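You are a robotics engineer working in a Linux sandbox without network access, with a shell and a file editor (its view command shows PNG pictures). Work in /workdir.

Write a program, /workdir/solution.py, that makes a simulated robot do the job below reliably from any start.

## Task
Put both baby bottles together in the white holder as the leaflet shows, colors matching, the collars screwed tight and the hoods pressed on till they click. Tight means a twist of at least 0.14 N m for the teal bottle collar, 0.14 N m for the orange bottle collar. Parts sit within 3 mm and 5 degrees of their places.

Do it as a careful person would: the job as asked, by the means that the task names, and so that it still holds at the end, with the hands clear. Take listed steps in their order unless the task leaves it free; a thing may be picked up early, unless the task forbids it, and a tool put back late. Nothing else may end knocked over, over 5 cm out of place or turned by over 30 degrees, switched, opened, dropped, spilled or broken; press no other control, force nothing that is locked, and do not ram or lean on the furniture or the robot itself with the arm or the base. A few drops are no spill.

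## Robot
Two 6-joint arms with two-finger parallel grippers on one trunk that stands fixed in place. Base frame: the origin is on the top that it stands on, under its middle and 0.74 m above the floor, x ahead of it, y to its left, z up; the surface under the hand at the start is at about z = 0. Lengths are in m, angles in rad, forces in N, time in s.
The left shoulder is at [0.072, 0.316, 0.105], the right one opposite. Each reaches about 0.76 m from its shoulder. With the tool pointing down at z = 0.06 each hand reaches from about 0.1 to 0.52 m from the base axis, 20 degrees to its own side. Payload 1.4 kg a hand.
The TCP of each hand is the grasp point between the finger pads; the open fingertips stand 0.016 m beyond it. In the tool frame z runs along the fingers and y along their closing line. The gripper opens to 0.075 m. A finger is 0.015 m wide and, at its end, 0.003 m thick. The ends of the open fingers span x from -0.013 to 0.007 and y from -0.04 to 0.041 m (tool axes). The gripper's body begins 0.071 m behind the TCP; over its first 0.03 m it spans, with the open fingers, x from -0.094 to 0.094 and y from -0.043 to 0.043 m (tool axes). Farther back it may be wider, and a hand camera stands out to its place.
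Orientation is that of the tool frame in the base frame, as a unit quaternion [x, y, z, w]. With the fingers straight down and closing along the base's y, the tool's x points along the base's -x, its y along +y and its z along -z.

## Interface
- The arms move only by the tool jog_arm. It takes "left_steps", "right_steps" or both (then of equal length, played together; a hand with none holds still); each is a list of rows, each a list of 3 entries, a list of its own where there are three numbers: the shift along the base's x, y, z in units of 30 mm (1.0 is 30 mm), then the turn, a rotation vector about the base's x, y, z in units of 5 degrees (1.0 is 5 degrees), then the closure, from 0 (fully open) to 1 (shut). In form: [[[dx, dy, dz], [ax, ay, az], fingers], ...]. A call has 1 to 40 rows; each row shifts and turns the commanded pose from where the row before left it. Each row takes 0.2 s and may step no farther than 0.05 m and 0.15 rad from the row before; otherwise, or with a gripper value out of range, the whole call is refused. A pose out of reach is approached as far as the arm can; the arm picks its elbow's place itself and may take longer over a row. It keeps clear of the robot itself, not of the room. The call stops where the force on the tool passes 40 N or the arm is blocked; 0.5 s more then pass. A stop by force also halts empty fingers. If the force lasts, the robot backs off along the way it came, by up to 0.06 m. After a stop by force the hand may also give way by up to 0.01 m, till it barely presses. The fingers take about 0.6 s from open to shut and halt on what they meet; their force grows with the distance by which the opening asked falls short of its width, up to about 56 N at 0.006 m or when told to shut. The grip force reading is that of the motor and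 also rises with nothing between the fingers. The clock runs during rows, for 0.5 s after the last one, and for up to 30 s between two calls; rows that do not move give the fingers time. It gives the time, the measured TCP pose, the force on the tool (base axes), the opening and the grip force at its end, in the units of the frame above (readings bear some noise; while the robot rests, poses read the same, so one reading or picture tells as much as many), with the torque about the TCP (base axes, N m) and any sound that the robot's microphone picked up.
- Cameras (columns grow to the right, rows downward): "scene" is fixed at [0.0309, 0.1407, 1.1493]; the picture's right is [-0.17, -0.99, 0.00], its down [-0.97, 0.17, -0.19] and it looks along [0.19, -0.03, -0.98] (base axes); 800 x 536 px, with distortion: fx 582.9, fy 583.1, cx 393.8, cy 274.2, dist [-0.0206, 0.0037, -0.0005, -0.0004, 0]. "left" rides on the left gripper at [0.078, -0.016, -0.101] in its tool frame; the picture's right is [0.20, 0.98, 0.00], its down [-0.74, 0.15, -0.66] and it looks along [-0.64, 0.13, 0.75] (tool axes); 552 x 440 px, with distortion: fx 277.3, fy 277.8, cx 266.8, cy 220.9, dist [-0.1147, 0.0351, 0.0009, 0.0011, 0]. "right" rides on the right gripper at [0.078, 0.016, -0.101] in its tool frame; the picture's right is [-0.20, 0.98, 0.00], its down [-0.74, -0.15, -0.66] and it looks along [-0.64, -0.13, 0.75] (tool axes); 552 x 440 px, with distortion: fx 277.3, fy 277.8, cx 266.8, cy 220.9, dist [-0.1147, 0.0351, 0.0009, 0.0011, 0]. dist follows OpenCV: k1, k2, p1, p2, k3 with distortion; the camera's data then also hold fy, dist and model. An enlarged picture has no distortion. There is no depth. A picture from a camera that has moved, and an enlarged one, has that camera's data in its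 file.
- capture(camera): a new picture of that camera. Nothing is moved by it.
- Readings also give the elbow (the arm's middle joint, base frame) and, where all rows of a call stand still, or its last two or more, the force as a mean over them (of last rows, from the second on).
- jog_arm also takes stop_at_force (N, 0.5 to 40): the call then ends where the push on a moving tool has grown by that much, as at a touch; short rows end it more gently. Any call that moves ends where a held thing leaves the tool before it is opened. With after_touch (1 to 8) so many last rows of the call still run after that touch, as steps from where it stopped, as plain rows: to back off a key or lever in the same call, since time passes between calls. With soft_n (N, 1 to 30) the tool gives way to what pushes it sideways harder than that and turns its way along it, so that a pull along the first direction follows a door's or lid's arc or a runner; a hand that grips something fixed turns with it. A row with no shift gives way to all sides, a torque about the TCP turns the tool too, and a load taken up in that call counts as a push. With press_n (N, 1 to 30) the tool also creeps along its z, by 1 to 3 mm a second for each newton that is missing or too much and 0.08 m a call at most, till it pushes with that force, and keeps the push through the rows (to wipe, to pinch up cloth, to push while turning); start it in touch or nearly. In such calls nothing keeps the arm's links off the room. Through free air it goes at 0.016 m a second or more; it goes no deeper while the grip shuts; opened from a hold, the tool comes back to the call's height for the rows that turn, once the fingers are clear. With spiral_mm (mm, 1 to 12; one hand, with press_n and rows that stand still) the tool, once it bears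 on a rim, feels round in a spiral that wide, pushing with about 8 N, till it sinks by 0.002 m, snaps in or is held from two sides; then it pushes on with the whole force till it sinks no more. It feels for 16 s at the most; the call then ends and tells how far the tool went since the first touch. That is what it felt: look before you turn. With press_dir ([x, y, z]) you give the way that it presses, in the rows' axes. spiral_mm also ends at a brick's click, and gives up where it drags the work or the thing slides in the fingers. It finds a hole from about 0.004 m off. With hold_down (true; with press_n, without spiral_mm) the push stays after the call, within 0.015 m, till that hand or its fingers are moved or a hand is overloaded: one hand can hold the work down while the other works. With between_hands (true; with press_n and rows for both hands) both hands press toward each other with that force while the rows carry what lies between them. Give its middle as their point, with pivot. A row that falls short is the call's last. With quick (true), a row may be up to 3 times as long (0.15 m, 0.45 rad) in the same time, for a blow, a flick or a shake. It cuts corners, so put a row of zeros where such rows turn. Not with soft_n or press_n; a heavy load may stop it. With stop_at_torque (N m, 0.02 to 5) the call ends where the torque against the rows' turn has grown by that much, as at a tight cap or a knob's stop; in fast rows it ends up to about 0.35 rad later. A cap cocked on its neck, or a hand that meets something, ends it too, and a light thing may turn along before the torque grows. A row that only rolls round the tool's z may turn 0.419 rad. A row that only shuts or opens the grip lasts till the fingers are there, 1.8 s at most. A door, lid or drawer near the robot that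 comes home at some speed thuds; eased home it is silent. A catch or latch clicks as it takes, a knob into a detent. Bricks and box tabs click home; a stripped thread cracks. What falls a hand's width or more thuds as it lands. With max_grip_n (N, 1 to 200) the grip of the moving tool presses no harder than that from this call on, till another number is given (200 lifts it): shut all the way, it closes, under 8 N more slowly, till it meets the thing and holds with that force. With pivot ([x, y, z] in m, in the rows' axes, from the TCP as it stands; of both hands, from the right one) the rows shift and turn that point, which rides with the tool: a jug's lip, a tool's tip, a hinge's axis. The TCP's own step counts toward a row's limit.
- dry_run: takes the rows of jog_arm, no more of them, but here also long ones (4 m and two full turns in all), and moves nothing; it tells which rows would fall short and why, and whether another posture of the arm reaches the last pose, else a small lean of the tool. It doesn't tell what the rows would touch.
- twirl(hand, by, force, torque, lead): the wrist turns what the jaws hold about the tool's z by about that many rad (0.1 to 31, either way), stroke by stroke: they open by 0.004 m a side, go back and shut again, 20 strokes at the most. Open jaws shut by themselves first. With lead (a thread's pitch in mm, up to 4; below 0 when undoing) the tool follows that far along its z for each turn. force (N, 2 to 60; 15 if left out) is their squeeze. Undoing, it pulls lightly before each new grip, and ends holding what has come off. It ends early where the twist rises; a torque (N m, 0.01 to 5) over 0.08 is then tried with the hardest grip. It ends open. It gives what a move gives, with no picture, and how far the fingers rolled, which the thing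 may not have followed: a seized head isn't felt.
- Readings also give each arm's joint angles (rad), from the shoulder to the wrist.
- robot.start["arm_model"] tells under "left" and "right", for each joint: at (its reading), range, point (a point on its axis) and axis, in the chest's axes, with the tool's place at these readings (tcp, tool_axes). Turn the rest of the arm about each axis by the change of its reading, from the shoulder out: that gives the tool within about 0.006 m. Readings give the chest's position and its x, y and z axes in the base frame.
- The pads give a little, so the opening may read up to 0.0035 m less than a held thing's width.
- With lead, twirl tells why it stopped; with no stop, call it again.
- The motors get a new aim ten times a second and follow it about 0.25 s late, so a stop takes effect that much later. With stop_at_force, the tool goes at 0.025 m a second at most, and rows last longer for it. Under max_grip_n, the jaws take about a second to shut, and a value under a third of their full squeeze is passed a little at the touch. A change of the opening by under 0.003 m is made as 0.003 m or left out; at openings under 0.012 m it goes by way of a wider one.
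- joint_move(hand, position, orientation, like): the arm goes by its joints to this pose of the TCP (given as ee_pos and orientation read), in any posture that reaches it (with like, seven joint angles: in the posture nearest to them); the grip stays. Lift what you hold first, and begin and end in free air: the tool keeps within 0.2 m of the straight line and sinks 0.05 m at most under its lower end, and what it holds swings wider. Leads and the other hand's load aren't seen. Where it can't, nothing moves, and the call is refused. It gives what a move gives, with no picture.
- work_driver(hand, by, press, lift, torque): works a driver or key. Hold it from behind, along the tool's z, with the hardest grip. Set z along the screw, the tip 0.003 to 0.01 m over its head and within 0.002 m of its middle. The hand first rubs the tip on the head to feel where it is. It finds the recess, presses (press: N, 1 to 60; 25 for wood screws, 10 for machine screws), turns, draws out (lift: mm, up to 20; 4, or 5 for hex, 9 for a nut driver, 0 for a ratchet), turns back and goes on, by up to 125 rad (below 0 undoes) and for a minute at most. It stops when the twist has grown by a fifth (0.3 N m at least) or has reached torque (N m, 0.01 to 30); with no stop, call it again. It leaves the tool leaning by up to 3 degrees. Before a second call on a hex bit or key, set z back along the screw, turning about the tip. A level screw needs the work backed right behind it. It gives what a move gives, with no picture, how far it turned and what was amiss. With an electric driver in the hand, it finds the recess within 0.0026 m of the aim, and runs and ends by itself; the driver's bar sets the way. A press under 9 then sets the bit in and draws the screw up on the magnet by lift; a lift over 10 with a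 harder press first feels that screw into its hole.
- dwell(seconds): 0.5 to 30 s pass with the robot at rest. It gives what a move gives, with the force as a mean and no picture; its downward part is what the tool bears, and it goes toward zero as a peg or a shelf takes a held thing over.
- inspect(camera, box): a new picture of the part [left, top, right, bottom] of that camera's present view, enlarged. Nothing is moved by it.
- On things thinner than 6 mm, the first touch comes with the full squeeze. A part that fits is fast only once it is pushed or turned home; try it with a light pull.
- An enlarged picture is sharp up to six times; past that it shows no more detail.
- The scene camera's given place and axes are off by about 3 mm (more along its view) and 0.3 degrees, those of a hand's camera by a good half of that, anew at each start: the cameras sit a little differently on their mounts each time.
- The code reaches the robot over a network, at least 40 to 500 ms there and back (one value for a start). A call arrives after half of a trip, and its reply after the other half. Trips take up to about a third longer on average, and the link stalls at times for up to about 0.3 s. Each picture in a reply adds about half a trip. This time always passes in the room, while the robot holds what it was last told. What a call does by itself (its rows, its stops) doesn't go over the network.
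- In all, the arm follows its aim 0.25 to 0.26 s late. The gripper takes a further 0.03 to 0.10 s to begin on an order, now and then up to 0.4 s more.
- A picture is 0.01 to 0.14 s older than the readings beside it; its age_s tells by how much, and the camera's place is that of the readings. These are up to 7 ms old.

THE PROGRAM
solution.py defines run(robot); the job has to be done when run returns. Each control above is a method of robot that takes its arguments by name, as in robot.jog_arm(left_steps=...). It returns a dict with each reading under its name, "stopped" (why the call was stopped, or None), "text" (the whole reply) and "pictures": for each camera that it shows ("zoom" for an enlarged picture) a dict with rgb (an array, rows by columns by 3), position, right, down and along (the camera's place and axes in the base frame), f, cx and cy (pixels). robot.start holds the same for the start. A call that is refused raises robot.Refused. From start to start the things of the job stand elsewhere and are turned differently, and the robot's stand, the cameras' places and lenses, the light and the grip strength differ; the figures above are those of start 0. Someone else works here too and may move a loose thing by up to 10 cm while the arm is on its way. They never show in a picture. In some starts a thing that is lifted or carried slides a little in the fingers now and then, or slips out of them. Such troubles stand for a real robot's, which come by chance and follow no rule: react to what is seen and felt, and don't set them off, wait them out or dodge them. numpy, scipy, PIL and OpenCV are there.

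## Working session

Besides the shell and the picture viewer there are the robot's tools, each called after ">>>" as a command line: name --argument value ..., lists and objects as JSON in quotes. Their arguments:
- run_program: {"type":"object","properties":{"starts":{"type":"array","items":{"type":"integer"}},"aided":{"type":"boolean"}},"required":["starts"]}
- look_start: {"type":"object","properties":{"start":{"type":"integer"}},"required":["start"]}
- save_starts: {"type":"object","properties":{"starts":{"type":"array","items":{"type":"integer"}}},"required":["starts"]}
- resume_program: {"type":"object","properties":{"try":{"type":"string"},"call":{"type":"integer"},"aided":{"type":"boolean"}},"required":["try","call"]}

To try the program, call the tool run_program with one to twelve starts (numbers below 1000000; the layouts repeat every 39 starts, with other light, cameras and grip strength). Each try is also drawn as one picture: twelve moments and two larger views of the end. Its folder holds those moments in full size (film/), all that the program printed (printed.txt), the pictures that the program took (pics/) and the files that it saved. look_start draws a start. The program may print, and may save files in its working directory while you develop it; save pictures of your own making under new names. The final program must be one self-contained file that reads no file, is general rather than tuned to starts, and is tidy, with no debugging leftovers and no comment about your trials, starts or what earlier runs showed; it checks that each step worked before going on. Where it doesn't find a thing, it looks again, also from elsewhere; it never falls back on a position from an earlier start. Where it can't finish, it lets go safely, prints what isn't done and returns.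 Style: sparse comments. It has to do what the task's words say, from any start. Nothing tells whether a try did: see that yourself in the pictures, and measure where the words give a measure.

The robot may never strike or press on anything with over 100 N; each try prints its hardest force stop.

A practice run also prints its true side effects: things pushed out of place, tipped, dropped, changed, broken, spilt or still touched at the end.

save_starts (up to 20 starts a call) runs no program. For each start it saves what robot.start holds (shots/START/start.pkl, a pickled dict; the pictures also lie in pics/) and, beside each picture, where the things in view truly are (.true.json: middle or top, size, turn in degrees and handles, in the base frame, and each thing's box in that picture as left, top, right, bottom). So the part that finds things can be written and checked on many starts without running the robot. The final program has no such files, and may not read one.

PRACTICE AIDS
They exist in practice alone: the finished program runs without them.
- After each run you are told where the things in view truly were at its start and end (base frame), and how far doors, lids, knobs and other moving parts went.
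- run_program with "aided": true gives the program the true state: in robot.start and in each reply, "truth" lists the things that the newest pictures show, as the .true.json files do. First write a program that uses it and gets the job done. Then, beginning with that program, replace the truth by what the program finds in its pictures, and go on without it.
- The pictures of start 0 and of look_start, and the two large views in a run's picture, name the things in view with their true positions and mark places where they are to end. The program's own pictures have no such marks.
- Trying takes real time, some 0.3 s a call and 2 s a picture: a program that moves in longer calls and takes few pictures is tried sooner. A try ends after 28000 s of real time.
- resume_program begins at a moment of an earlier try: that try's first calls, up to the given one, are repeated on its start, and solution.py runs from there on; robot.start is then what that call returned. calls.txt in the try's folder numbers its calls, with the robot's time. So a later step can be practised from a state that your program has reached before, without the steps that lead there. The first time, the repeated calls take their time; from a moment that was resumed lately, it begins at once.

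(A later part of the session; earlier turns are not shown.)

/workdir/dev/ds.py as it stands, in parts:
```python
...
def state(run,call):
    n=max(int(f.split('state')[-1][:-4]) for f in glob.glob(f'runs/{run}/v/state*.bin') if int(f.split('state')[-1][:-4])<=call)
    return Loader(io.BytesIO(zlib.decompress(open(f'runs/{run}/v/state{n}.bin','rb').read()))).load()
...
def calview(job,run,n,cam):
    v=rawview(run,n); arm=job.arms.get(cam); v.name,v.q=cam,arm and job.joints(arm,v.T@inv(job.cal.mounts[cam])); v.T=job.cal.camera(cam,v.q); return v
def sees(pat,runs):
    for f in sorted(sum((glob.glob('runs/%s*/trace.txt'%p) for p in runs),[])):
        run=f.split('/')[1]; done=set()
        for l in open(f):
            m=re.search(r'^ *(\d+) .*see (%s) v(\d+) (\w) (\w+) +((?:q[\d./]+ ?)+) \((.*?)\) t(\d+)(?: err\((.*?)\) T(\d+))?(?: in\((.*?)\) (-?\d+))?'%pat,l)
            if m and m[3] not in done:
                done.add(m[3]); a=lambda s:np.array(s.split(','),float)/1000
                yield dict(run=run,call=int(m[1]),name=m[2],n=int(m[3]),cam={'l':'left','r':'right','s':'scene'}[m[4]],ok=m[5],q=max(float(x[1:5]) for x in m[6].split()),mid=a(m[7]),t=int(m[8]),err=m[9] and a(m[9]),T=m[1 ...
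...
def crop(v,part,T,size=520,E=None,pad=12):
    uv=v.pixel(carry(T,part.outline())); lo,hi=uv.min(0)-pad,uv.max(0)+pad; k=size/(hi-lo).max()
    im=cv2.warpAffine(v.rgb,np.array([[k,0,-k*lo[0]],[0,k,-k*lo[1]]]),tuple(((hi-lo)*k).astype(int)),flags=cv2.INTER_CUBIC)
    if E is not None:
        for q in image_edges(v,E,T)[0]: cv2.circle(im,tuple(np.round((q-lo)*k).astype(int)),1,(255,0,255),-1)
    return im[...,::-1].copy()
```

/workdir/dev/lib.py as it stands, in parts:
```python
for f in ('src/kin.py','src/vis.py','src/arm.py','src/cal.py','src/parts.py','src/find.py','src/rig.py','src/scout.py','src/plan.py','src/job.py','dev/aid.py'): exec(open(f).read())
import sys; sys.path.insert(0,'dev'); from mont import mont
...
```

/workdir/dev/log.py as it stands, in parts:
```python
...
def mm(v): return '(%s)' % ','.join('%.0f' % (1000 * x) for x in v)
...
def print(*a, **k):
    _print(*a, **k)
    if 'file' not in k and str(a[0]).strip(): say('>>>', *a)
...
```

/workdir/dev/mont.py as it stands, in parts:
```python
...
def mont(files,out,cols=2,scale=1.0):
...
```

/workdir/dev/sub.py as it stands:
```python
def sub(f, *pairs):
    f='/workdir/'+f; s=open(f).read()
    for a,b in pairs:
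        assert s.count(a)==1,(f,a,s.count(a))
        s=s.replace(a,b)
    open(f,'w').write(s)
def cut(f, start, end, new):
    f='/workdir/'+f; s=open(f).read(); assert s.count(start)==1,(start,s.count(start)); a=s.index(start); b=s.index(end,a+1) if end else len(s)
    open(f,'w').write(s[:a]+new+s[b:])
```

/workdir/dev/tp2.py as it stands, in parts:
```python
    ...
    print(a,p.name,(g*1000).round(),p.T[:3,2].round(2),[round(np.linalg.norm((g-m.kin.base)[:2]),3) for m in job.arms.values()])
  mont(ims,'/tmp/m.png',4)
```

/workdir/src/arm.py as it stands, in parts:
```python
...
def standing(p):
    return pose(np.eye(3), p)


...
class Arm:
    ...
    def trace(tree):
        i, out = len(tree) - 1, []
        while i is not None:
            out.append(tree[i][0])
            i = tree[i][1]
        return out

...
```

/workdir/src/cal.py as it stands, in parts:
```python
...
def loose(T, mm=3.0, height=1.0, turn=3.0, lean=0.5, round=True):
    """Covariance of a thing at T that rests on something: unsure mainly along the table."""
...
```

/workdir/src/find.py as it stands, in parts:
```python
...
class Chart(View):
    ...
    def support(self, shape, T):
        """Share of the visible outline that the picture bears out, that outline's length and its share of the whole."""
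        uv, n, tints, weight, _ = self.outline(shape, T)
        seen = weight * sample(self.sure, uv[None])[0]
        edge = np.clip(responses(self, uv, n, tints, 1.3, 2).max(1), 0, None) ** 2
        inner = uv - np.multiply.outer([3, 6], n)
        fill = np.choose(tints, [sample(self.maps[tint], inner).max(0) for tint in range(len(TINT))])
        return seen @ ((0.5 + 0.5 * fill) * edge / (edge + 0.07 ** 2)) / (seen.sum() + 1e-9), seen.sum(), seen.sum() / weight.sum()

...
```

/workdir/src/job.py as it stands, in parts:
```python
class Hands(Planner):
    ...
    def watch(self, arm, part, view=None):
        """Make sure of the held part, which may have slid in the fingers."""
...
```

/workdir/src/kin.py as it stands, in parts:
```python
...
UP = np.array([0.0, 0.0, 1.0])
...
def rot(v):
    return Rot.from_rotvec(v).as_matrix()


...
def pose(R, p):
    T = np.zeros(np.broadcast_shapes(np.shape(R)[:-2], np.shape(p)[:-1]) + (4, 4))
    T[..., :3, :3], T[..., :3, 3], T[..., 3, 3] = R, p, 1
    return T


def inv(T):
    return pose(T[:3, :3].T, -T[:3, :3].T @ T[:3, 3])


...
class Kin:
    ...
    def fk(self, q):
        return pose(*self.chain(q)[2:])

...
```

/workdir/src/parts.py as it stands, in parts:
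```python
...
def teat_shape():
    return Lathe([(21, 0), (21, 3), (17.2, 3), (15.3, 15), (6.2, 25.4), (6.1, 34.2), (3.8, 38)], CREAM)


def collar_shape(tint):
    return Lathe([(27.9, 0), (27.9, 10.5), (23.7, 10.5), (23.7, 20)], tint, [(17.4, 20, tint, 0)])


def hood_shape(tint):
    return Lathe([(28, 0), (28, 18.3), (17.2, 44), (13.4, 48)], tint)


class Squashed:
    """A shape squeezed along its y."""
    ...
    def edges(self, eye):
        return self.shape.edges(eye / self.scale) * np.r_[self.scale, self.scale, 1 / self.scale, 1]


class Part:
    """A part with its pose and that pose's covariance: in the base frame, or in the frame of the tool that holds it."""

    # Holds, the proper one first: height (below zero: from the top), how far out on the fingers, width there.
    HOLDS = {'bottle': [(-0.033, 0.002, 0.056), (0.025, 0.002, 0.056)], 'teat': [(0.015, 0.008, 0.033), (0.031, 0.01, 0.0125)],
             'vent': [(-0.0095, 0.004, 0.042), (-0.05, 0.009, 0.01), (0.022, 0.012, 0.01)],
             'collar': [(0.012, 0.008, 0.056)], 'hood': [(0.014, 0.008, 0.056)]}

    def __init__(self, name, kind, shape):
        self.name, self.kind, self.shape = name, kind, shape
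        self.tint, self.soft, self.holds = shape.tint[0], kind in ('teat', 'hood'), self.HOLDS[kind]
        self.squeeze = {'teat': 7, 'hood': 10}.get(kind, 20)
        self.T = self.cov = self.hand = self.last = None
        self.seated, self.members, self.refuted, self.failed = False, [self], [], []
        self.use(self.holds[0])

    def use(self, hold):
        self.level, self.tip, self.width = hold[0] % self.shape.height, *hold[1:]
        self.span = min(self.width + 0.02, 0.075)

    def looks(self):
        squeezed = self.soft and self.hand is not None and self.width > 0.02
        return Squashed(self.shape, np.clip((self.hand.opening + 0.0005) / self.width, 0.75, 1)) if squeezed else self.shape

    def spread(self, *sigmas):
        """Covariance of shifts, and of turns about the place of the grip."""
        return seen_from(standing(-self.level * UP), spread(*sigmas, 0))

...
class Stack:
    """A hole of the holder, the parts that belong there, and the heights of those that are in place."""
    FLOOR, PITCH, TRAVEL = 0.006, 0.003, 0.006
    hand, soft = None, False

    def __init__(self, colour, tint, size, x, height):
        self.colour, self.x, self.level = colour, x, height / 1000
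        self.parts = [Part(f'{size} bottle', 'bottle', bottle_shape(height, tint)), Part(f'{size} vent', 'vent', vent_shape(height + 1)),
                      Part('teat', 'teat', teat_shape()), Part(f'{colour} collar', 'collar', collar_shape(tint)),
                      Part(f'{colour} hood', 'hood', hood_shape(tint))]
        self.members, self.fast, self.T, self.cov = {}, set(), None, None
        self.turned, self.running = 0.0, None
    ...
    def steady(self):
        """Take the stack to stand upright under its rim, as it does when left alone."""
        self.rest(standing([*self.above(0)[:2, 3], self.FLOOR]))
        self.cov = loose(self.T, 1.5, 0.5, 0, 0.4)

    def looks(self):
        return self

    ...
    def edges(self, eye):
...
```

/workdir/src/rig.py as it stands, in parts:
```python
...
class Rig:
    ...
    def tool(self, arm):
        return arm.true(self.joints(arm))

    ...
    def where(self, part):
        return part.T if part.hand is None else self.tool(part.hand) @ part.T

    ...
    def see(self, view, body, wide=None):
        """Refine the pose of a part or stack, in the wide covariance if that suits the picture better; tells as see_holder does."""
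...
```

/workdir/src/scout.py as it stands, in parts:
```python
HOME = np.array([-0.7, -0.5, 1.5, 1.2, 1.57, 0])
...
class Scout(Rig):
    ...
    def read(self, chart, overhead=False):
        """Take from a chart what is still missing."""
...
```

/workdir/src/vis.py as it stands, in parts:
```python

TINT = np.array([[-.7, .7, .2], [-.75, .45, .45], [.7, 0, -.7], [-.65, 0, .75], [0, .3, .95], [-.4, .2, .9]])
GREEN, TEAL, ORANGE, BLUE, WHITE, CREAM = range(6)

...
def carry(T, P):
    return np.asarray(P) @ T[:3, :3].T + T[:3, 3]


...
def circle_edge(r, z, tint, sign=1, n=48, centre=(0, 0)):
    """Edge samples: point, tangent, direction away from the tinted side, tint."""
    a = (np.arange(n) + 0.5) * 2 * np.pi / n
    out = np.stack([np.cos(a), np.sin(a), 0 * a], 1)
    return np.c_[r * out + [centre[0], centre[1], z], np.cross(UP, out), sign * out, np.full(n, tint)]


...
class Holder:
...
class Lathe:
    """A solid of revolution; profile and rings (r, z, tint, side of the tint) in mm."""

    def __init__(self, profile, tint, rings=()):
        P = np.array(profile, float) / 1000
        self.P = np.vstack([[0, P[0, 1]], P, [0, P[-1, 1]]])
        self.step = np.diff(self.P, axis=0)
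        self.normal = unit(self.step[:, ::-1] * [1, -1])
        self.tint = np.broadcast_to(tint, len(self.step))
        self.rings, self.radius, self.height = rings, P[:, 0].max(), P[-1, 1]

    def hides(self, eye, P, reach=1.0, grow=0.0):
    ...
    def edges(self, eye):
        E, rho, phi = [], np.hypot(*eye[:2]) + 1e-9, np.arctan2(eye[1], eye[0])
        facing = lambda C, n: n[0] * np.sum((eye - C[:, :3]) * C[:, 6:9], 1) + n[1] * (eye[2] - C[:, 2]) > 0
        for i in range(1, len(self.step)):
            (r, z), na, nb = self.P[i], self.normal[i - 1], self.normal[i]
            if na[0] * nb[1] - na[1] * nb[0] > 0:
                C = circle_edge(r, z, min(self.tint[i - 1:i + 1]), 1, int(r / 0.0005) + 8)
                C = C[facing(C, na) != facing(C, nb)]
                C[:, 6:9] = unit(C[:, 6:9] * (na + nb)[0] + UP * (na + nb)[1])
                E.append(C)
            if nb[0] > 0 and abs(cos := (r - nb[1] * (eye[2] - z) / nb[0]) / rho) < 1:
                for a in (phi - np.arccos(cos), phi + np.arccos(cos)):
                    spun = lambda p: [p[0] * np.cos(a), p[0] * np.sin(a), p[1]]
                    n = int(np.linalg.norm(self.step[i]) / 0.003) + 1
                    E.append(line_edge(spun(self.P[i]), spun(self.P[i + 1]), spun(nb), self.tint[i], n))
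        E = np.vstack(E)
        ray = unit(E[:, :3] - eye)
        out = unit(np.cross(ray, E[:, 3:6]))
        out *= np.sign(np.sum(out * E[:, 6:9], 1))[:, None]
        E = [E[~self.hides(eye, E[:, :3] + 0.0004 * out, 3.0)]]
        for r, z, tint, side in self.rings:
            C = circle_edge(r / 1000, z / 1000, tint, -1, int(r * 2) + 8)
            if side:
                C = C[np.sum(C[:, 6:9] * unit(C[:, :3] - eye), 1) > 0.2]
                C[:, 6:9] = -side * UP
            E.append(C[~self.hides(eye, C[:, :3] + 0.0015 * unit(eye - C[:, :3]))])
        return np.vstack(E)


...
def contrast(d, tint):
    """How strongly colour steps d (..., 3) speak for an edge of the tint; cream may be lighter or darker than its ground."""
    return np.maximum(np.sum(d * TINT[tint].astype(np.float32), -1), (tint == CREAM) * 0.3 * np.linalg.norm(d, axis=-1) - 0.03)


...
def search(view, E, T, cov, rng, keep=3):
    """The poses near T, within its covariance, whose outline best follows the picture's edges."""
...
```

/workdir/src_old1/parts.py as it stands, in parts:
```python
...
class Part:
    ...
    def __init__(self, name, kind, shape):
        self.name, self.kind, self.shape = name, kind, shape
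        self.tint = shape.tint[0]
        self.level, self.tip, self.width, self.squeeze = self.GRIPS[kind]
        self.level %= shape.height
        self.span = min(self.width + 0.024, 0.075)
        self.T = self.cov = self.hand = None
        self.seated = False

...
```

```bash
cd /workdir && cp -r src src_old2 && python - <<'E'
exec(open('dev/sub.py').read())
sub('src/vis.py',
("""[0, .3, .95], [-.4, .2, .9]])
GREEN, TEAL, ORANGE, BLUE, WHITE, CREAM = range(6)""","""[0, .3, .95], [-.4, .2, .9], [0, 0, 0]])
GREEN, TEAL, ORANGE, BLUE, WHITE, CREAM, SHADE = range(7)
EITHER = np.array([0, 0, 0, 0, 0, 0.3, 1], np.float32)"""),
('''"""A solid of revolution; profile and rings (r, z, tint, side of the tint) in mm."""

    def __init__(self, profile, tint, rings=()):''','''"""A solid of revolution; profile, rings (r, z, tint, side of the tint) and the creases seen from close by in mm."""

    def __init__(self, profile, tint, rings=(), creases=()):'''),
("self.rings, self.radius, self.height = rings, P[:, 0].max(), P[-1, 1]","self.rings, self.radius, self.height = rings, P[:, 0].max(), P[-1, 1]\n        self.close = [(r, z, SHADE, 0) for r, z in creases] + [ring for ring in rings if ring[3]]"),
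("for r, z, tint, side in self.rings:\n            C = circle_edge(r / 1000, z / 1000, tint, -1, int(r * 2) + 8)","for r, z, tint, side in self.close if np.linalg.norm(eye) < 0.35 else self.rings:\n            C = circle_edge(r / 1000, z / 1000, tint, -1, int(r * (2 if tint != SHADE else 1)) + 8)"),
('''    """How strongly colour steps d (..., 3) speak for an edge of the tint; cream may be lighter or darker than its ground."""
    return np.maximum(np.sum(d * TINT[tint].astype(np.float32), -1), (tint == CREAM) * 0.3 * np.linalg.norm(d, axis=-1) - 0.03)''',
'''    """How strongly colour steps d (..., 3) speak for an edge of the tint; cream and shade may step either way."""
    either = np.maximum(EITHER[tint] * np.linalg.norm(d, axis=-1), (tint == CREAM) * 0.8 * np.abs(d[..., 0] - d[..., 2]))
    return np.maximum(np.sum(d * TINT[tint].astype(np.float32), -1), either - 0.03)'''))
sub('src/parts.py',
("    return Lathe([(27.9, 0), (27.9, 10.5), (23.7, 10.5), (23.7, 20)], tint, [(17.4, 20, tint, 0)])",
"    profile = [(27.7, 0), (27.7, 11), (25.1, 11), (25.1, 17), (23.6, 20)]\n    return Lathe(profile, tint, [(17.2, 20, tint, 0)], [(23, 0), (27.7, 11), (25.1, 11), (23.6, 20), (17.2, 20)])"),
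("(0.031, 0.01, 0.0125)","(0.031, 0.01, 0.0165)"),
("self.hand is not None and self.width > 0.02","self.hand is not None"),("self.width, 0.75, 1)","self.width, 0.65, 1)"))
sub('src/find.py',("for tint in range(len(TINT))])","for tint in range(SHADE)], mode='clip')"))
E
cat > dev/rp.py <<'E'
# replay logged fits with the present code
exec(open('/workdir/dev/ds.py').read())
FRESH={p.name:p for s in [Stack('orange',ORANGE,'short',Holder.HOLE,90),Stack('teal',TEAL,'tall',-Holder.HOLE,140)] for p in s.parts}
def scene(e,last):
    job=state(e['run'],e['call']); v=calview(job,e['run'],e['n'],e['cam']); arm=job.arms[e['cam']]
    for p in job.parts: p.shape=FRESH[p.name].shape; p.holds=FRESH[p.name].holds; p.use(p.holds[0])
    for a in job.arms.values():
        T=a.kin.fk(v.q if a is arm else HOME); job.now[a.side+'_orientation']=Rot.from_matrix(T[:3,:3]).as_quat(); job.now[a.side+'_ee_pos']=T[:3,3]; a.opening=.075
    part=None
    if last:
        c=[p for p in job.parts if p.name==last['name'] and not p.seated and p.T is not None]
        if c:
            part=min(c,key=lambda p:np.linalg.norm(p.T[:3,3]-last['mid']))
            if last['grip'] is not None:
                z=np.array([np.sin(last['ang']),0,-np.cos(last['ang'])]); part.T=pose(np.stack([np.cross([0,1,0],z),[0,1,0],z],1),last['grip']-part.level*z); part.hand=arm
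                arm.opening={'teat':.029,'hood':.051}.get(part.kind,part.width-.001)
            else: part.T=standing(last['mid']-part.shape.height/2*UP)
    return job,v,arm,part
if __name__=='__main__':
    pat=sys.argv[1]; R=[]; es=list(sees(r'\S+(?: \S+)?',sys.argv[2:]))
    # stacks share a view with the part
    for f in sorted(sum((glob.glob('runs/%s*/trace.txt'%p) for p in sys.argv[2:]),[])):
        run=f.split('/')[1]
        for kind in (r'\S+-stack',r'teat|\w+ \w+'):
            first=None
            for e in sees(kind,[run]):
                if not re.search(pat,e['name']) or e['err'] is None or np.linalg.norm(e['err'])>0.012 or e['cam']=='scene': continue
                if 'stack' in e['name']:
                    last=next((x for x in sees(r'teat|\w+ \w+',[run]) if x['n']==e['n']),None)
                    job,v,arm,part=scene(e,last); body=next(s for s in job.stacks if s.colour in e['name'])
                    if not body.members: continue
                    body.steady(); wide=loose(body.T,5,1,0,1); mid=lambda:carry(next(iter(body.members)).T,[0,0,body.level/2])
                else:
                    if e['grip'] is None and e['T']>3: continue
                    job,v,arm,body=scene(e,e)
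                    if body is None: continue
                    body.cov=body.spread(1.2,.5,1.2,.7,1.5) if body.hand else loose(body.T,3,1,4,.5); wide=body.spread(4,1,4,2,8) if body.hand else loose(body.T,7,4,8,7); mid=lambda:carry(job.where(body),[0,0,body.shape.height/2])
                qs=[]; old=job.fit
                def fit(*a): f=old(*a); qs.append(f.quality); return f
                job.fit=fit; r=job.see(v,body,wide); err=1000*(mid()-(e['mid']-e['err']))
                R.append((max(qs),e['q'])); print(run[-2:],e['n'],e['name'],r,'q %.2f was %.2f'%(max(qs),e['q']),np.round(err),'was',e['err']*1000,np.round(1000*carry(body.T,body.level*UP),1) if body.hand else '')
    print(np.round(np.percentile(R,[0,5,25,50,75],axis=0).T,2))
E
export OMP_NUM_THREADS=1; (python dev/rp.py collar 026_start78 026_start87 026_start83 > /tmp/a.txt 2>&1 & python dev/rp.py 'stack|teat' 026_start78 026_start80 026_start86 > /tmp/b.txt 2>&1; wait); cat /tmp/a.txt | cut -c1-120 | head -70; awk '$6<0.6 || $7<0.6 || /^ *\[/' /tmp/b.txt | tail -22
```

```text
78 96 orange collar True q 0.87 was 0.66 [-2.  2. -1.] was [-2.  2. -1.] 
78 98 orange collar True q 0.77 was 0.42 [-2.  2. -0.] was [-2.  1. -0.] [-1.4  0.2  7.2]
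78 99 orange collar True q 0.80 was 0.43 [-2.  3. -1.] was [-2.  3. -0.] [-1.6  0.3  7.5]
78 102 orange collar True q 0.85 was 0.68 [-3.  2. -2.] was [-3.  2. -2.] 
78 104 orange collar True q 0.76 was 0.38 [-4.  1. -1.] was [-4.  2. -2.] [-0.1  0.2  7.2]
78 117 orange collar True q 0.76 was 0.48 [-4.  4. -1.] was [-4.  4. -1.] 
78 119 orange collar True q 0.83 was 0.42 [-3.  3. -1.] was [-3.  4. -2.] [-0.   0.2  7.4]
78 120 orange collar True q 0.88 was 0.50 [-2.  3. -2.] was [-2.  3. -2.] [0.1 0.2 7.5]
78 121 orange collar True q 0.94 was 0.57 [-3.  2. -1.] was [-2.  3. -2.] [0.2 0.2 7.3]
78 122 orange collar True q 0.94 was 0.58 [-2.  1. -2.] was [-1.  2. -3.] [0.3 0.2 7.1]
78 126 teal collar True q 0.94 was 0.73 [-3. -1. -1.] was [-3. -1. -1.] 
78 128 teal collar True q 0.90 was 0.50 [-3.  1. -1.] was [-4. -1. -0.] [-1.   0.2  7.6]
78 129 teal collar True q 0.76 was 0.50 [-1. -0. -2.] was [ 1. -2. -3.] [-2.5  0.5 10.1]
78 130 teal collar True q 0.80 was 0.54 [-0. -0. -2.] was [ 3. -1. -4.] [-2.6  0.6 10.2]
78 131 teal collar True q 0.81 was 0.55 [-0. -0. -2.] was [ 2. -2. -4.] [-2.6  0.6 10.3]
78 138 teal collar True q 0.87 was 0.49 [-2.  2. -1.] was [-1.  1. -0.] [-0.6  0.2  6.4]
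78 139 teal collar True q 0.83 was 0.50 [ 0.  3. -1.] was [ 4.  3. -3.] [-2.   0.7  8.7]
78 140 teal collar True q 0.85 was 0.50 [ 0.  3. -2.] was [ 4.  3. -3.] [-2.1  0.7  8.8]
78 147 teal collar True q 0.79 was 0.71 [-3.  3. -1.] was [-2.  2. -0.] [-0.8  0.3  6.2]
78 148 teal collar True q 0.93 was 0.84 [-3.  2. -0.] was [-3.  2.  1.] [-1.1  0.4  6.6]
78 161 teal collar True q 0.43 was 0.35 [ 0. -0.  2.] was [-0. -1.  3.] [-0.7  0.6  8.7]
83 97 orange collar True q 0.84 was 0.61 [-3. -2. -4.] was [-4. -2. -4.] 
83 99 orange collar True q 0.90 was 0.47 [-3. -0. -3.] was [-3. -0. -3.] [-0.2 -0.4  6.7]
83 100 orange collar True q 0.78 was 0.43 [-1.  3. -2.] was [-1.  3. -1.] [-0.3 -0.5  6.8]
83 103 orange collar True q 0.90 was 0.75 [-3.  1. -1.] was [-4.  1. -1.] 
83 105 orange collar True q 0.94 was 0.54 [-2.  1. -0.] was [-2.  1. -0.] [-0.8 -0.4  7.1]
83 106 orange collar True q 0.74 was 0.49 [-1.  3. -2.] was [-2.  3. -2.] [-1.1 -0.5  7.5]
83 107 orange collar True q 0.73 was 0.53 [-4.  5. -2.] was [-5.  8. -4.] [-2.6 -0.7  9.7]
83 111 teal collar True q 0.98 was 0.67 [-0.  5. -2.] was [ 0.  5. -2.] 
83 113 teal collar True q 0.91 was 0.48 [ 1.  5. -1.] was [ 3.  3. -2.] [-1.1 -0.1  7.7]
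83 114 teal collar True q 0.86 was 0.58 [-0.  0. -2.] was [ 0. -2. -3.] [-1.3 -0.   8.1]
83 115 teal collar True q 0.90 was 0.60 [-0.  2. -1.] was [ 1.  0. -2.] [-1.1  0.2  7.7]
83 116 teal collar True q 0.88 was 0.59 [ 0.  2. -1.] was [ 1.  1. -2.] [-0.9  0.2  7.4]
83 117 teal collar True q 0.88 was 0.61 [ 0.  3. -2.] was [ 1.  2. -2.] [-0.6  0.1  7. ]
83 118 teal collar True q 0.88 was 0.64 [-1.  3. -1.] was [-1.  2. -1.] [-0.5  0.   6.9]
87 85 orange collar True q 0.90 was 0.70 [-0.  2. -1.] was [-1.  2. -1.] 
87 87 orange collar True q 0.95 was 0.53 [-1.  2. -0.] was [-1.  2. -0.] [-1.1 -0.3  6.4]
87 88 orange collar True q 0.92 was 0.52 [-0.  2. -2.] was [-1.  1. -2.] [-1.4 -0.3  6.9]
87 89 orange collar True q 0.95 was 0.58 [ 1.  1. -2.] was [ 0.  1. -2.] [-1.5 -0.3  7. ]
87 93 teal collar True q 0.94 was 0.65 [ 1.  2. -2.] was [ 1.  2. -2.] 
87 95 teal collar True q 0.91 was 0.49 [ 3. -0. -2.] was [ 6. -3. -4.] [-2.1  0.3  9.3]
87 96 teal collar True q 0.80 was 0.56 [ 4.  1. -1.] was [ 6. -2. -3.] [-2.4  0.2  9.8]
87 97 teal collar True q 0.76 was 0.58 [ 3. -0. -1.] was [ 6. -3. -3.] [-2.3  0.2  9.8]
87 98 teal collar True q 0.76 was 0.52 [ 4.  0. -1.] was [ 6. -2. -3.] [-2.4  0.2  9.9]
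87 121 teal collar True q 0.90 was 0.71 [-0.  1. -1.] was [ 0.  1. -1.] 
87 123 teal collar True q 0.83 was 0.43 [-1.  1. -1.] was [-1.  1. -1.] [-1.  -0.1  6.9]
87 126 teal collar True q 0.89 was 0.73 [-1.  2. -1.] was [-1.  2. -1.] 
87 128 teal collar True q 0.91 was 0.53 [-1.  1. -1.] was [-0.  2. -0.] [-0.9 -0.1  7.7]
87 129 teal collar True q 0.76 was 0.49 [ 1.  2. -0.] was [ 1.  1. -1.] [-1.2 -0.1  8.4]
87 132 teal collar True q 0.98 was 0.71 [ 0.  0. -3.] was [ 0. -0. -3.] 
87 134 teal collar True q 0.91 was 0.48 [ 0.  0. -3.] was [-1. -1. -2.] [-0.5 -0.   6.6]
87 135 teal collar True q 0.82 was 0.50 [ 3.  2. -1.] was [ 7.  2. -2.] [-2.3  0.2  9.2]
[[0.43 0.75 0.8  0.88 0.91]
 [0.35 0.42 0.49 0.54 0.62]]
78 67 teal-stack None q 0.00 was 0.00 [-4.  2.  0.] was [-4.  2.  0.] 
78 70 teal-stack True q 0.59 was 0.59 [-4.  1. -1.] was [-4.  1. -1.] 
78 82 orange-stack True q 0.50 was 0.66 [-4.  1.  0.] was [-4.  1.  0.] 
78 88 orange-stack True q 0.55 was 0.66 [-4.  1.  0.] was [-4.  1.  0.] 
78 99 orange-stack True q 0.56 was 0.38 [-3.  3.  0.] was [-4.  1.  0.] 
78 131 teal-stack True q 0.58 was 0.56 [-4.  1. -0.] was [-4.  1. -0.] 
78 148 teal-stack True q 0.41 was 0.21 [-6.  2. -0.] was [-3.  3.  0.] 
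80 57 teal-stack None q 0.00 was 0.00 [ 1. -0.  0.] was [ 1. -0.  0.] 
80 61 teal-stack True q 0.56 was 0.75 [-0.  3. -1.] was [-0.  3. -1.] 
80 70 teat True q 0.53 was 0.30 [ 1. -3.  1.] was [ 1.  1. -0.] [ 8.4 -3.7 23.3]
86 49 teal-stack None q 0.00 was 0.00 [2. 5. 0.] was [2. 5. 0.] 
86 53 teal-stack True q 0.55 was 0.71 [-0.  5. -1.] was [-0.  5.  0.] 
86 64 orange-stack True q 0.54 was 0.71 [ 2.  5. -1.] was [2. 4. 0.] 
86 68 orange-stack True q 0.51 was 0.52 [ 1.  6. -0.] was [ 1.  6. -0.] 
86 73 teat True q 0.58 was 0.66 [-1.  5. -1.] was [ 0.  6. -1.] [ 0.4 -0.5  8.9]
[[0.   0.53 0.66 0.74 0.82]
 [0.   0.37 0.65 0.72 0.8 ]]
```

```bash
cd /workdir && grep -n "SHADE" src/*.py | cut -c1-140 && cat > /tmp/t.py <<'E'
__name__='x'
exec(open('dev/rp.py').read())
pat=sys.argv[1]; R=[]
for e in list(sees(pat,['026']))[::int(sys.argv[2])]:
    if e['grip'] is None or e['T'] is None or e['T']>3 or np.linalg.norm(e['err'])>0.012 or e['q']<0.4: continue
    out=[]
    for d in ([0,0,0,0],[2,0,-3,0],[-3,0,4,0],[3,0,3,8],[-5,0,-2,-12]):
        job,v,arm,body=scene(e,e)
        if body is None: break
        g=carry(body.T,body.level*UP); body.T=standing(g+np.array(d[:3])/1000)@pose(rot([0,np.radians(d[3]),0]),np.zeros(3))@standing(-g)@body.T
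        body.cov=body.spread(.8,.4,.8,.6,1.2); job.close_up=lambda *a:v
        try: job.watch(arm,body,v); out.append(np.r_[1000*carry(body.T,body.level*UP)[::2],np.degrees(np.arctan2(body.T[0,2],-body.T[2,2]))])
        except Trouble: out.append(np.full(3,99))
    if out: out=np.array(out); R.append(np.abs(out-np.median(out,0))); print(e['run'][-2:],e['n'],e['name'],' | '.join('%.1f %.1f %.0f'%tuple(o) for o in out))
print(np.round(np.mean(R,0),1).T)
E
export OMP_NUM_THREADS=1; python /tmp/t.py 'teal collar|orange collar' 4
```

```text
src/find.py:152:        fill = np.choose(tints, [sample(self.maps[tint], inner).max(0) for tint in range(SHADE)], mode='clip')
src/vis.py:4:GREEN, TEAL, ORANGE, BLUE, WHITE, CREAM, SHADE = range(7)
src/vis.py:117:        self.close = [(r, z, SHADE, 0) for r, z in creases] + [ring for ring in rings if ring[3]]
src/vis.py:154:            C = circle_edge(r / 1000, z / 1000, tint, -1, int(r * (2 if tint != SHADE else 1)) + 8)
78 119 orange collar -0.1 7.6 -40 | 1.0 6.0 -40 | -1.7 9.8 -40 | 0.3 7.0 -40 | 0.2 7.0 -39
78 129 teal collar -2.8 10.6 -40 | -1.7 8.9 -40 | -4.5 13.0 -40 | -1.6 8.6 -40 | -4.0 10.9 -34
78 140 teal collar -2.5 9.5 -40 | -1.3 7.8 -40 | -1.0 7.2 -40 | -0.8 6.9 -40 | -1.0 6.9 -40
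80 90 teal collar -1.0 6.8 -40 | 0.1 5.3 -40 | -2.6 8.9 -40 | -0.9 7.4 -44 | -0.9 6.6 -40
83 114 teal collar -1.7 8.6 -40 | -0.6 7.0 -40 | -3.4 10.9 -40 | -0.2 6.5 -40 | -0.4 6.5 -40
83 118 teal collar -0.6 7.0 -40 | 0.6 5.3 -40 | -2.3 9.3 -40 | -0.5 7.6 -44 | -0.3 6.5 -40
86 79 teal collar 0.7 7.0 -40 | 1.7 5.5 -40 | -0.8 9.2 -40 | 0.8 6.9 -40 | 0.7 6.8 -40
87 88 orange collar -1.4 6.9 -40 | -0.2 5.3 -40 | -3.1 9.2 -40 | -1.3 7.5 -44 | -1.4 6.8 -40
87 98 teal collar -2.9 10.6 -41 | -1.7 9.0 -41 | -1.2 8.0 -40 | -1.0 7.8 -40 | -4.0 10.9 -35
87 129 teal collar -1.3 8.6 -41 | -0.2 7.0 -41 | -3.0 10.9 -40 | -1.0 8.0 -40 | -2.5 8.9 -35
[[0.4 0.8 1.5 0.3 0.5]
 [0.6 1.1 2.1 0.6 0.4]
 [0.1 0.1 0.1 1.3 1.8]]
```

```bash
cd /workdir && cat > /tmp/t.py <<'E'
__name__='x'
exec(open('dev/rp.py').read())
ims=[]
for pat,k,hand in (('teat',2,0),('teat',2,1),(r'\w+ hood',2,0),(r'\w+ hood',2,1),(r'\w+ bottle',2,1),(r'\w+ vent',2,1)):
    es=[e for e in sees(pat,['026']) if e['q']>0.55 and (e['grip'] is not None)==hand and (hand or e['T']<3 and e['mid'][2]<0.03)]
    for e in [es[1],es[-2]]:
        job,v,arm,body=scene(e,e); body.cov=body.spread(2,2,2,2,2); job.see(v,body); T=inv(v.T)@job.where(body)
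        ims.append(crop(v,body,T,400,body.looks().edges(inv(T)[:3,3])))
mont(ims,'/tmp/m.png',4)
E
python /tmp/t.py
```

```text
(no output)
```

View /tmp/m.png

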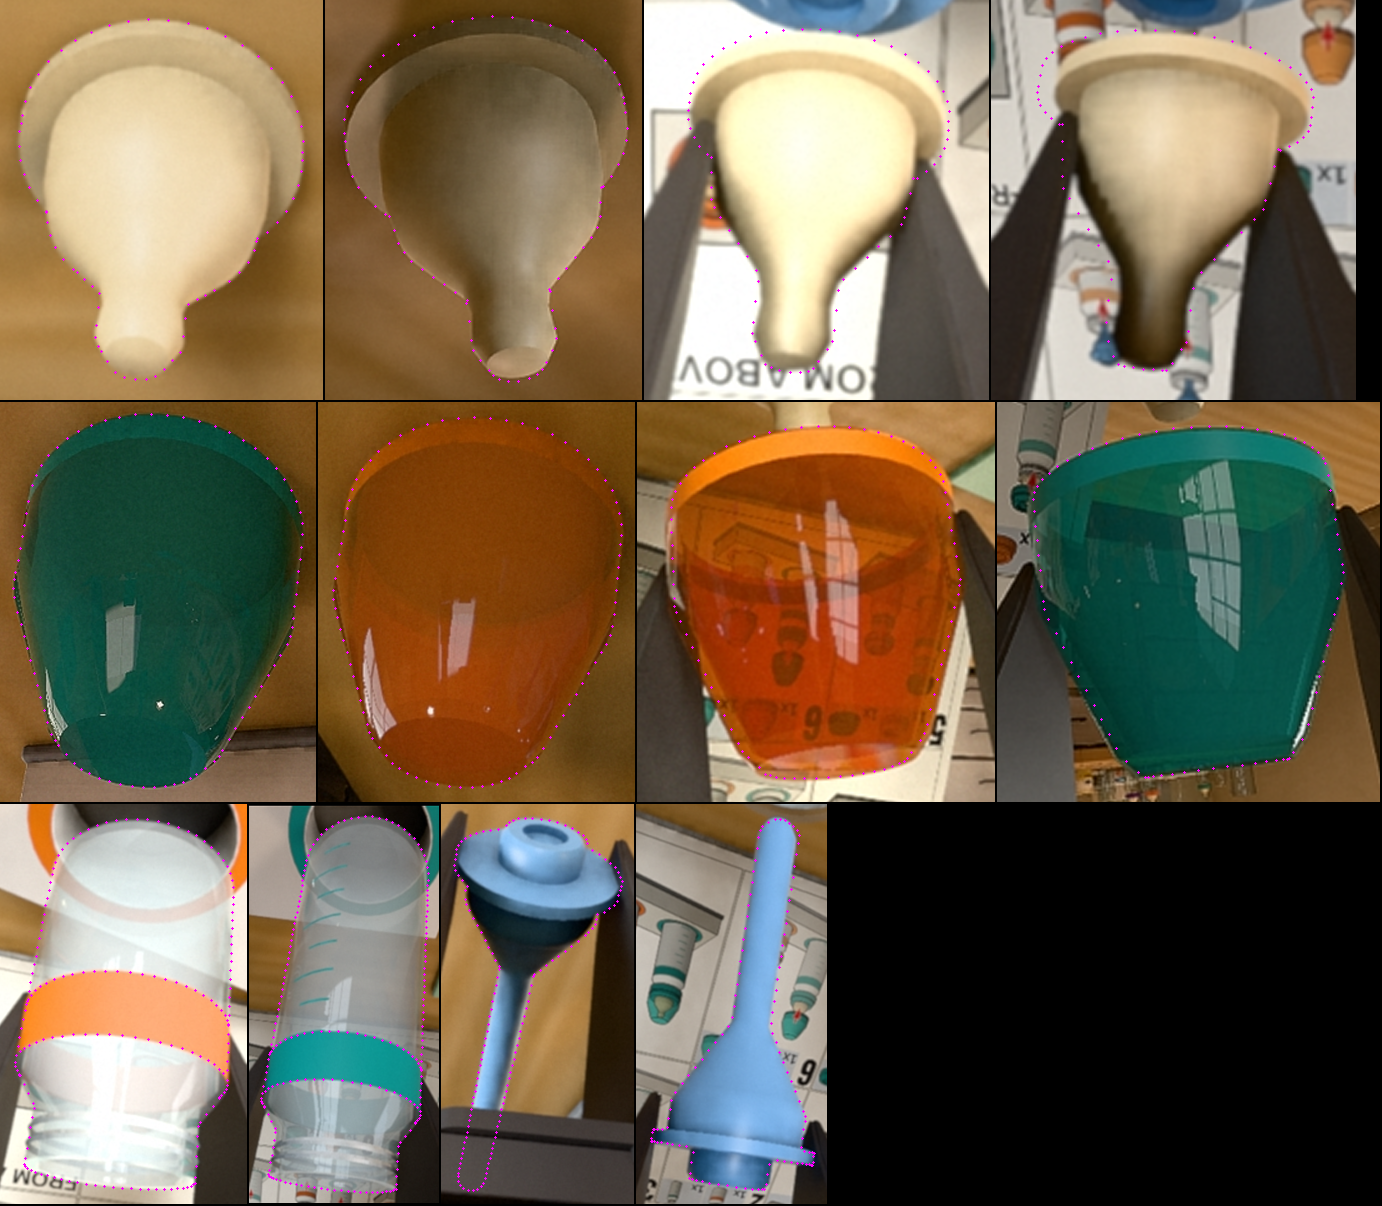

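```bash
cd /workdir && python - <<'E'
exec(open('dev/sub.py').read())
sub('src/parts.py',("(6.1, 34.2), (3.8, 38)], CREAM)","(6.1, 34.2), (3.8, 38)], CREAM, [], [(21, 3), (17.2, 3)])"),
("(17.2, 44), (13.4, 48)], tint)","(17.2, 44), (13.4, 48)], tint, [], [(28, 3)])"))
E
cat > /tmp/t.py <<'E'
__name__='x'
exec(open('dev/rp.py').read())
for e in list(sees(sys.argv[1],['026'])):
    if e['grip'] is None: continue
    shut=[float(l.split()[-1]) for l in open('runs/%s/trace.txt'%e['run']) if ' shut ' in l and int(l.split()[0])<=e['call']][-1]
    job,v,arm,body=scene(e,e); arm.opening=shut/1000
    if shut<20:
        body.use(body.holds[1]); body.T=body.T@standing((.015-.031)*UP)
    out=[]
    for r in np.arange(.62,1.0,.04):
        T=inv(v.T)@job.where(body); f=job.fit(v,Squashed(body.shape,r),T,body.spread(1.5,1,1.5,1,2),body); out.append((f.quality,r,carry(inv(job.tool(arm))@v.T@f.T,body.level*UP)))
    q,r,g=max(out,key=lambda o:o[0]); print(e['run'][-2:],e['n'],shut,'q%.2f ratio %.2f'%(q,r),np.round(g*1000,1),'was %.2f'%e['q'],e['grip']*1000)
E
export OMP_NUM_THREADS=1; (python /tmp/t.py teat > /tmp/a.txt & python /tmp/t.py '\w+ hood' > /tmp/b.txt; wait); cat /tmp/a.txt /tmp/b.txt
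```

```text
78 85 28.7 q0.75 ratio 0.86 [-1.3  0.1  7.3] was 0.78 [-1.  0.  7.]
78 86 28.7 q0.74 ratio 0.86 [-1.3  0.   7.4] was 0.67 [-1.1  0.   7.2]
78 87 28.7 q0.85 ratio 0.86 [-1.3  0.   7.5] was 0.79 [-1.1  0.1  7.5]
78 91 29.0 q0.84 ratio 0.82 [-1.2  0.2  9.9] was 0.81 [-0.1 -0.   8. ]
78 92 29.0 q0.81 ratio 0.82 [-1.2  0.3 10.2] was 0.83 [-0.  -0.   8.3]
78 93 29.0 q0.83 ratio 0.82 [-1.1  0.2 10.1] was 0.82 [-0.  -0.   8.4]
80 64 28.3 q0.83 ratio 0.90 [-0.7 -0.1  9.1] was 0.76 [0.2 0.1 7.3]
80 65 28.3 q0.89 ratio 0.90 [-0.4 -0.1  8.8] was 0.85 [0.5 0.1 7.1]
80 66 28.3 q0.86 ratio 0.86 [1.  0.2 6.3] was 0.75 [0.6 0.1 6.9]
80 70 12.4 q0.83 ratio 0.70 [-1.6 -0.7 14.3] was 0.30 [ 0.6  0.  11.4]
80 75 29.0 q0.76 ratio 0.82 [ 0.1 -1.2  8.7] was 0.72 [ 0.4 -0.9  7.9]
80 76 29.0 q0.89 ratio 0.82 [ 0.1 -1.2  9. ] was 0.93 [ 0.7 -1.2  8. ]
80 77 29.0 q0.92 ratio 0.82 [ 0.1 -1.3  8.9] was 0.86 [ 0.8 -1.4  7.8]
83 87 29.2 q0.66 ratio 0.78 [-0.6 -0.2  7.3] was 0.75 [-0.2 -0.1  6.9]
83 88 29.2 q0.79 ratio 0.78 [-0.5 -0.3  7.5] was 0.76 [-0.2 -0.2  6.9]
83 89 29.2 q0.77 ratio 0.78 [-0.4 -0.2  7.4] was 0.74 [-0.2 -0.2  7. ]
83 93 29.2 q0.75 ratio 0.82 [-0.  -0.1  6. ] was 0.75 [-0.6 -0.2  6.8]
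83 94 29.2 q0.84 ratio 0.86 [-2.4 -0.7 10.1] was 0.76 [-0.4 -0.2  6.9]
83 95 29.2 q0.89 ratio 0.86 [-2.4 -0.7 10.3] was 0.81 [-0.3 -0.2  6.9]
86 67 35.3 q0.66 ratio 0.90 [ 0.8  0.2 13.3] was 0.70 [ 2.4 -0.6  9.8]
86 68 35.3 q0.76 ratio 0.82 [ 5.  -0.9  4.9] was 0.79 [ 3.9 -0.6  6.5]
86 69 35.3 q0.70 ratio 0.86 [ 3.6 -0.3  7.8] was 0.76 [ 4.9 -0.5  6.4]
86 73 29.2 q0.72 ratio 0.86 [-0.7  0.1 10.7] was 0.66 [ 0.6 -0.1  8.4]
86 74 29.2 q0.87 ratio 0.86 [-0.7  0.  10.5] was 0.85 [ 0.7 -0.2  8.4]
86 75 29.2 q0.85 ratio 0.82 [ 0.9 -0.2  8.1] was 0.82 [ 0.7 -0.2  8.5]
87 75 27.2 q0.77 ratio 0.86 [-2.6 -0.7  9.9] was 0.86 [-0.5 -0.1  6.5]
87 76 27.2 q0.83 ratio 0.82 [-0.4 -0.1  6.3] was 0.74 [-0.5 -0.1  6.5]
87 77 27.2 q0.85 ratio 0.86 [-1.4 -0.5  7.7] was 0.79 [-0.5 -0.1  6.4]
87 81 28.6 q0.73 ratio 0.82 [-1.  -0.3  7.9] was 0.76 [-1.  -0.2  7.8]
87 82 28.6 q0.86 ratio 0.82 [-1.4 -0.2  8.7] was 0.80 [-1.  -0.3  8. ]
87 83 28.6 q0.94 ratio 0.82 [-1.3 -0.3  8.6] was 0.81 [-1.  -0.3  8.2]
80 98 53.3 q0.71 ratio 0.94 [0.8 0.3 6.6] was 0.84 [-0.3  0.   8. ]
80 99 53.3 q0.83 ratio 0.94 [0.8 0.1 6.9] was 0.94 [-0.2 -0.1  8. ]
80 100 53.3 q0.69 ratio 0.98 [0.6 0.3 6.5] was 0.75 [-0.2 -0.   7.8]
80 105 53.3 q0.71 ratio 0.98 [-2.5 -0.9  8.4] was 0.87 [-1.4 -0.8  7.4]
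80 106 53.3 q0.85 ratio 0.98 [-2.1 -1.   7.9] was 0.97 [-1.5 -1.   7.4]
80 107 53.3 q0.68 ratio 0.98 [-1.1 -0.6  7.2] was 0.88 [-1.4 -1.1  7.4]
83 124 53.2 q0.71 ratio 0.98 [-2.  -0.5  7.4] was 0.92 [-1.  -0.3  6.5]
83 125 53.2 q0.79 ratio 0.98 [-2.1 -0.5  7.6] was 0.89 [-1.1 -0.2  6.5]
83 126 53.2 q0.72 ratio 0.98 [-1.   0.1  6.3] was 0.93 [-1.2 -0.2  6.5]
83 131 52.2 q0.79 ratio 0.98 [-3.1 -0.5  8.7] was 0.69 [-1.3 -0.   7.2]
83 132 52.2 q0.83 ratio 0.98 [-3.1 -0.7  8.9] was 0.88 [-1.2 -0.5  7.2]
83 133 52.2 q0.69 ratio 0.98 [-1.2 -1.1  7.5] was 0.83 [-1.2 -0.8  7.3]
86 99 52.9 q0.73 ratio 0.98 [-0.4 -0.2  9.4] was 0.83 [0.4 0.2 8.4]
86 100 52.9 q0.81 ratio 0.94 [-0.3 -0.3  8.9] was 0.92 [ 0.  -0.2  8.6]
86 101 52.9 q0.71 ratio 0.98 [ 1.1 -0.4  7.7] was 0.87 [ 0.3 -0.2  8.9]
86 106 52.7 q0.69 ratio 0.94 [-0.1 -1.1  9.3] was 0.83 [ 0.2 -0.7  8.6]
86 107 52.7 q0.80 ratio 0.98 [-1.8 -1.5 11.7] was 0.90 [ 0.2 -0.9  8.9]
86 108 52.7 q0.70 ratio 0.98 [ 0.5 -1.   8.8] was 0.92 [ 0.2 -1.   9.1]
```

```bash
cd /workdir && python - <<'E'
exec(open('dev/sub.py').read())
sub('src/parts.py',("(17.2, 44), (13.4, 48)], tint, [], [(28, 3)])","(17.2, 44), (13.4, 48)], tint)"),
("""        squeezed = self.soft and self.hand is not None
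        return Squashed(self.shape, np.clip((self.hand.opening + 0.0005) / self.width, 0.65, 1)) if squeezed else self.shape""",
"""        return Squashed(self.shape, 1 - self.give / self.width) if self.hand else self.shape"""),
("self.tint, self.soft, self.holds = shape.tint[0], kind in ('teat', 'hood'), self.HOLDS[kind]\n        self.squeeze = {'teat': 7, 'hood': 10}.get(kind, 20)",
"self.tint, self.holds = shape.tint[0], self.HOLDS[kind]\n        self.squeeze, self.give = {'teat': (7, 0.005), 'hood': (10, 0.002)}.get(kind, (20, 0))"),
("    hand, soft = None, False","    hand = None"))
E
python - <<'E'
import re,glob,numpy as np
for f in sorted(glob.glob('/workdir/runs/02[2-6]*/trace.txt')):
    last=None
    for l in open(f):
        if ' take ' in l: last=None
        m=re.search(r'see (.*?) v(\d+) .* err\((.*?)\) T(\d+) in\((.*?)\) (-?\d+)',l)
        if m:
            g=np.array(m[5].split(',')+[m[6]],float); e=np.array(m[3].split(','),float)
            if last and (np.abs(g-last[0]).max()>2 or np.abs(e-last[1]).max()>3) and 'collar' not in m[1]: print(f[14:25],last[2][10:110]); print('           ',l.strip()[8:110])
            last=g,e,l.strip()
E
```

```text
022_start43 ee short bottle v35 r True  q0.86/0.92 (154,86,96) t1 err(-9,-0,-10) T0 in(1.9,-0.3,3.7) -19
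              see short bottle v36 r True  q0.83/0.91 q0.82/0.91 (226,-107,98) t1 err(-9,-2,-3) T1 in(2.1,-0.3,3.5
022_start43 see tall vent v59 r True  q0.89/0.86 (369,-70,57) t82 err(-10,-1,-6) T83 in(-0.6,-0.1,4.4) 80
              see tall vent v60 r True  q0.97/0.85 (234,-288,44) t83 err(-9,-3,1) T82 in(-0.9,-0.2,4.8) 80
022_start43 see tall vent v63 r True  q0.90/0.61 (236,-292,65) t84 err(-5,-7,2) T83 in(-0.5,-0.3,4.6) -60
              see tall vent v64 r True  q0.89/0.63 (124,-90,232) t1 err(-9,4,1) T1 in(-0.8,-0.5,5.1) -61
022_start43 see orange hood v116 r True  q0.92/0.94 (497,-422,83) t1 err(-4,-5,-3) T0 in(1.9,-0.2,8.5) -40
              see orange hood v117 r True  q0.91/0.95 (226,-109,177) t0 err(-8,1,1) T0 in(1.8,-0.2,8.6) -40
022_start43 see teal hood v123 r True  q0.91/0.92 (420,-232,85) t0 err(-7,-1,-2) T0 in(0.1,-0.2,8.3) -40
              see teal hood v124 r True  q0.96/0.92 (122,-91,226) t0 err(-8,3,1) T1 in(0.1,-0.1,8.5) -40
026_start78 see tall bottle v41 l True  q0.53/0.91 q0.53/0.91 (385,195,107) t5 err(0,1,-2) T9 in(-1.8,0.1,2.8) -
              see tall bottle v43 l True  q0.59/0.91 q0.59/0.91 (395,191,110) t3 err(2,-0,-0) T9 in(-2.6,0.2,1.8) 
026_start78 see tall bottle v43 l True  q0.59/0.91 q0.59/0.91 (395,191,110) t3 err(2,-0,-0) T9 in(-2.6,0.2,1.8) 
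              see tall bottle v45 l True  q0.35/0.90 q0.59/0.85 (391,191,109) t12 err(-1,0,-1) T12 in(-3.3,0.3,2.5
026_start78 see tall bottle v45 l True  q0.35/0.90 q0.59/0.85 (391,191,109) t12 err(-1,0,-1) T12 in(-3.3,0.3,2.5
              see tall bottle v47 l True  q0.57/0.81 q0.58/0.81 (390,192,108) t4 err(-0,0,-0) T7 in(-3.8,0.2,1.1) 
026_start78 see tall vent v66 l True  q0.75/0.68 q0.89/0.67 (255,172,61) t87 err(-5,0,-2) T83 in(-2.9,0.6,10.5) 
              see tall vent v67 l True  q0.74/0.69 q0.81/0.73 (395,188,233) t1 err(-1,1,0) T4 in(-3.2,0.6,10.0) -5
026_start78 see short vent v74 l True  q0.88/0.74 (461,589,63) t79 err(-2,1,-4) T82 in(2.0,0.0,7.4) -101
              see short vent v75 l True  q0.77/0.76 q0.90/0.76 (264,316,43) t82 err(-5,3,-2) T82 in(1.1,0.4,10.5) 
026_start78 see short vent v78 l True  q0.76/0.84 q0.87/0.85 (269,311,59) t82 err(-5,0,-4) T79 in(-3.3,0.6,9.7) 
              see short vent v79 l True  q0.78/0.86 q0.78/0.86 (364,87,159) t0 err(-1,1,-0) T3 in(-3.7,0.6,9.3) -5
026_start80 see tall bottle v42 r True  q0.73/0.92 q0.74/0.92 (107,92,128) t0 err(-1,1,-5) T0 in(1.6,-0.2,3.6) -
              see tall bottle v43 r True  q0.67/0.91 q0.68/0.91 (195,-170,121) t0 err(2,-1,-0) T1 in(1.4,-0.3,4.4)
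026_start80 see short vent v50 r True  q0.79/0.85 q0.79/0.84 (328,122,58) t79 err(-2,-2,-5) T78 in(-0.9,-0.1,5.0
              see short vent v51 r True  q0.67/0.84 q0.71/0.84 (300,-169,157) t0 err(2,-1,0) T0 in(-1.4,-0.1,6.3) 
026_start83 see tall bottle v54 l True  q0.57/0.90 q0.57/0.90 (306,399,132) t1 err(-2,3,-2) T0 in(0.5,-0.2,2.3) 
              see tall bottle v55 l True  q0.92/0.92 (224,86,115) t1 err(-2,4,0) T3 in(3.0,-0.2,5.8) -18
026_start83 see short vent v66 r True  q0.85/0.83 (215,-155,65) t78 err(-3,1,2) T79 in(-1.4,-0.2,4.8) -61
              see short vent v67 r True  q0.70/0.83 q0.75/0.82 (131,36,160) t1 err(-1,2,-2) T1 in(-1.8,-0.4,5.2) -
026_start83 see teal hood v131 r True  q0.69/0.89 q0.68/0.90 (282,-249,86) t0 err(-5,3,-2) T0 in(-1.3,-0.0,7.2) 
              see teal hood v132 r True  q0.88/0.90 (223,83,227) t0 err(-1,2,-2) T1 in(-1.2,-0.5,7.2) -40
026_start86 ee short bottle v32 r True  q0.66/0.92 q0.68/0.91 (323,89,103) t1 err(2,4,-5) T0 in(0.6,-0.4,2.4) -3
             see short bottle v33 r True  q0.78/0.92 q0.79/0.92 (305,-147,96) t0 err(2,7,-1) T0 in(0.2,-0.7,2.7) -
026_start86 see tall vent v48 l True  q0.79/0.71 q0.79/0.76 (413,298,64) t85 err(-1,4,-2) T85 in(0.8,0.1,7.2) -5
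              see tall vent v49 l True  q0.78/0.71 q0.75/0.74 (298,-43,235) t1 err(3,3,-1) T1 in(0.7,0.2,7.3) -52
026_start86 see short vent v56 l True  q0.90/0.84 (175,134,61) t78 err(-1,7,0) T78 in(0.4,-0.2,5.6) 90
              see short vent v57 l True  q0.74/0.82 q0.87/0.82 (290,106,42) t80 err(1,7,-3) T79 in(-1.1,0.2,8.5) 9
026_start86 see teat v67 l True  q0.64/0.92 q0.70/0.96 (405,-58,66) t1 err(2,5,-1) T0 in(2.4,-0.6,9.8) -40
              see teat v68 l True  q0.69/0.93 q0.79/0.95 (307,-145,146) t0 err(2,8,-0) T1 in(3.9,-0.6,6.5) -40
026_start87 see tall vent v44 l True  q0.86/0.60 (321,409,60) t83 err(-3,1,-2) T83 in(-1.3,-0.1,4.7) -70
              see tall vent v45 l True  q0.91/0.63 (303,238,234) t1 err(1,4,2) T1 in(-2.2,0.1,5.7) -70
```

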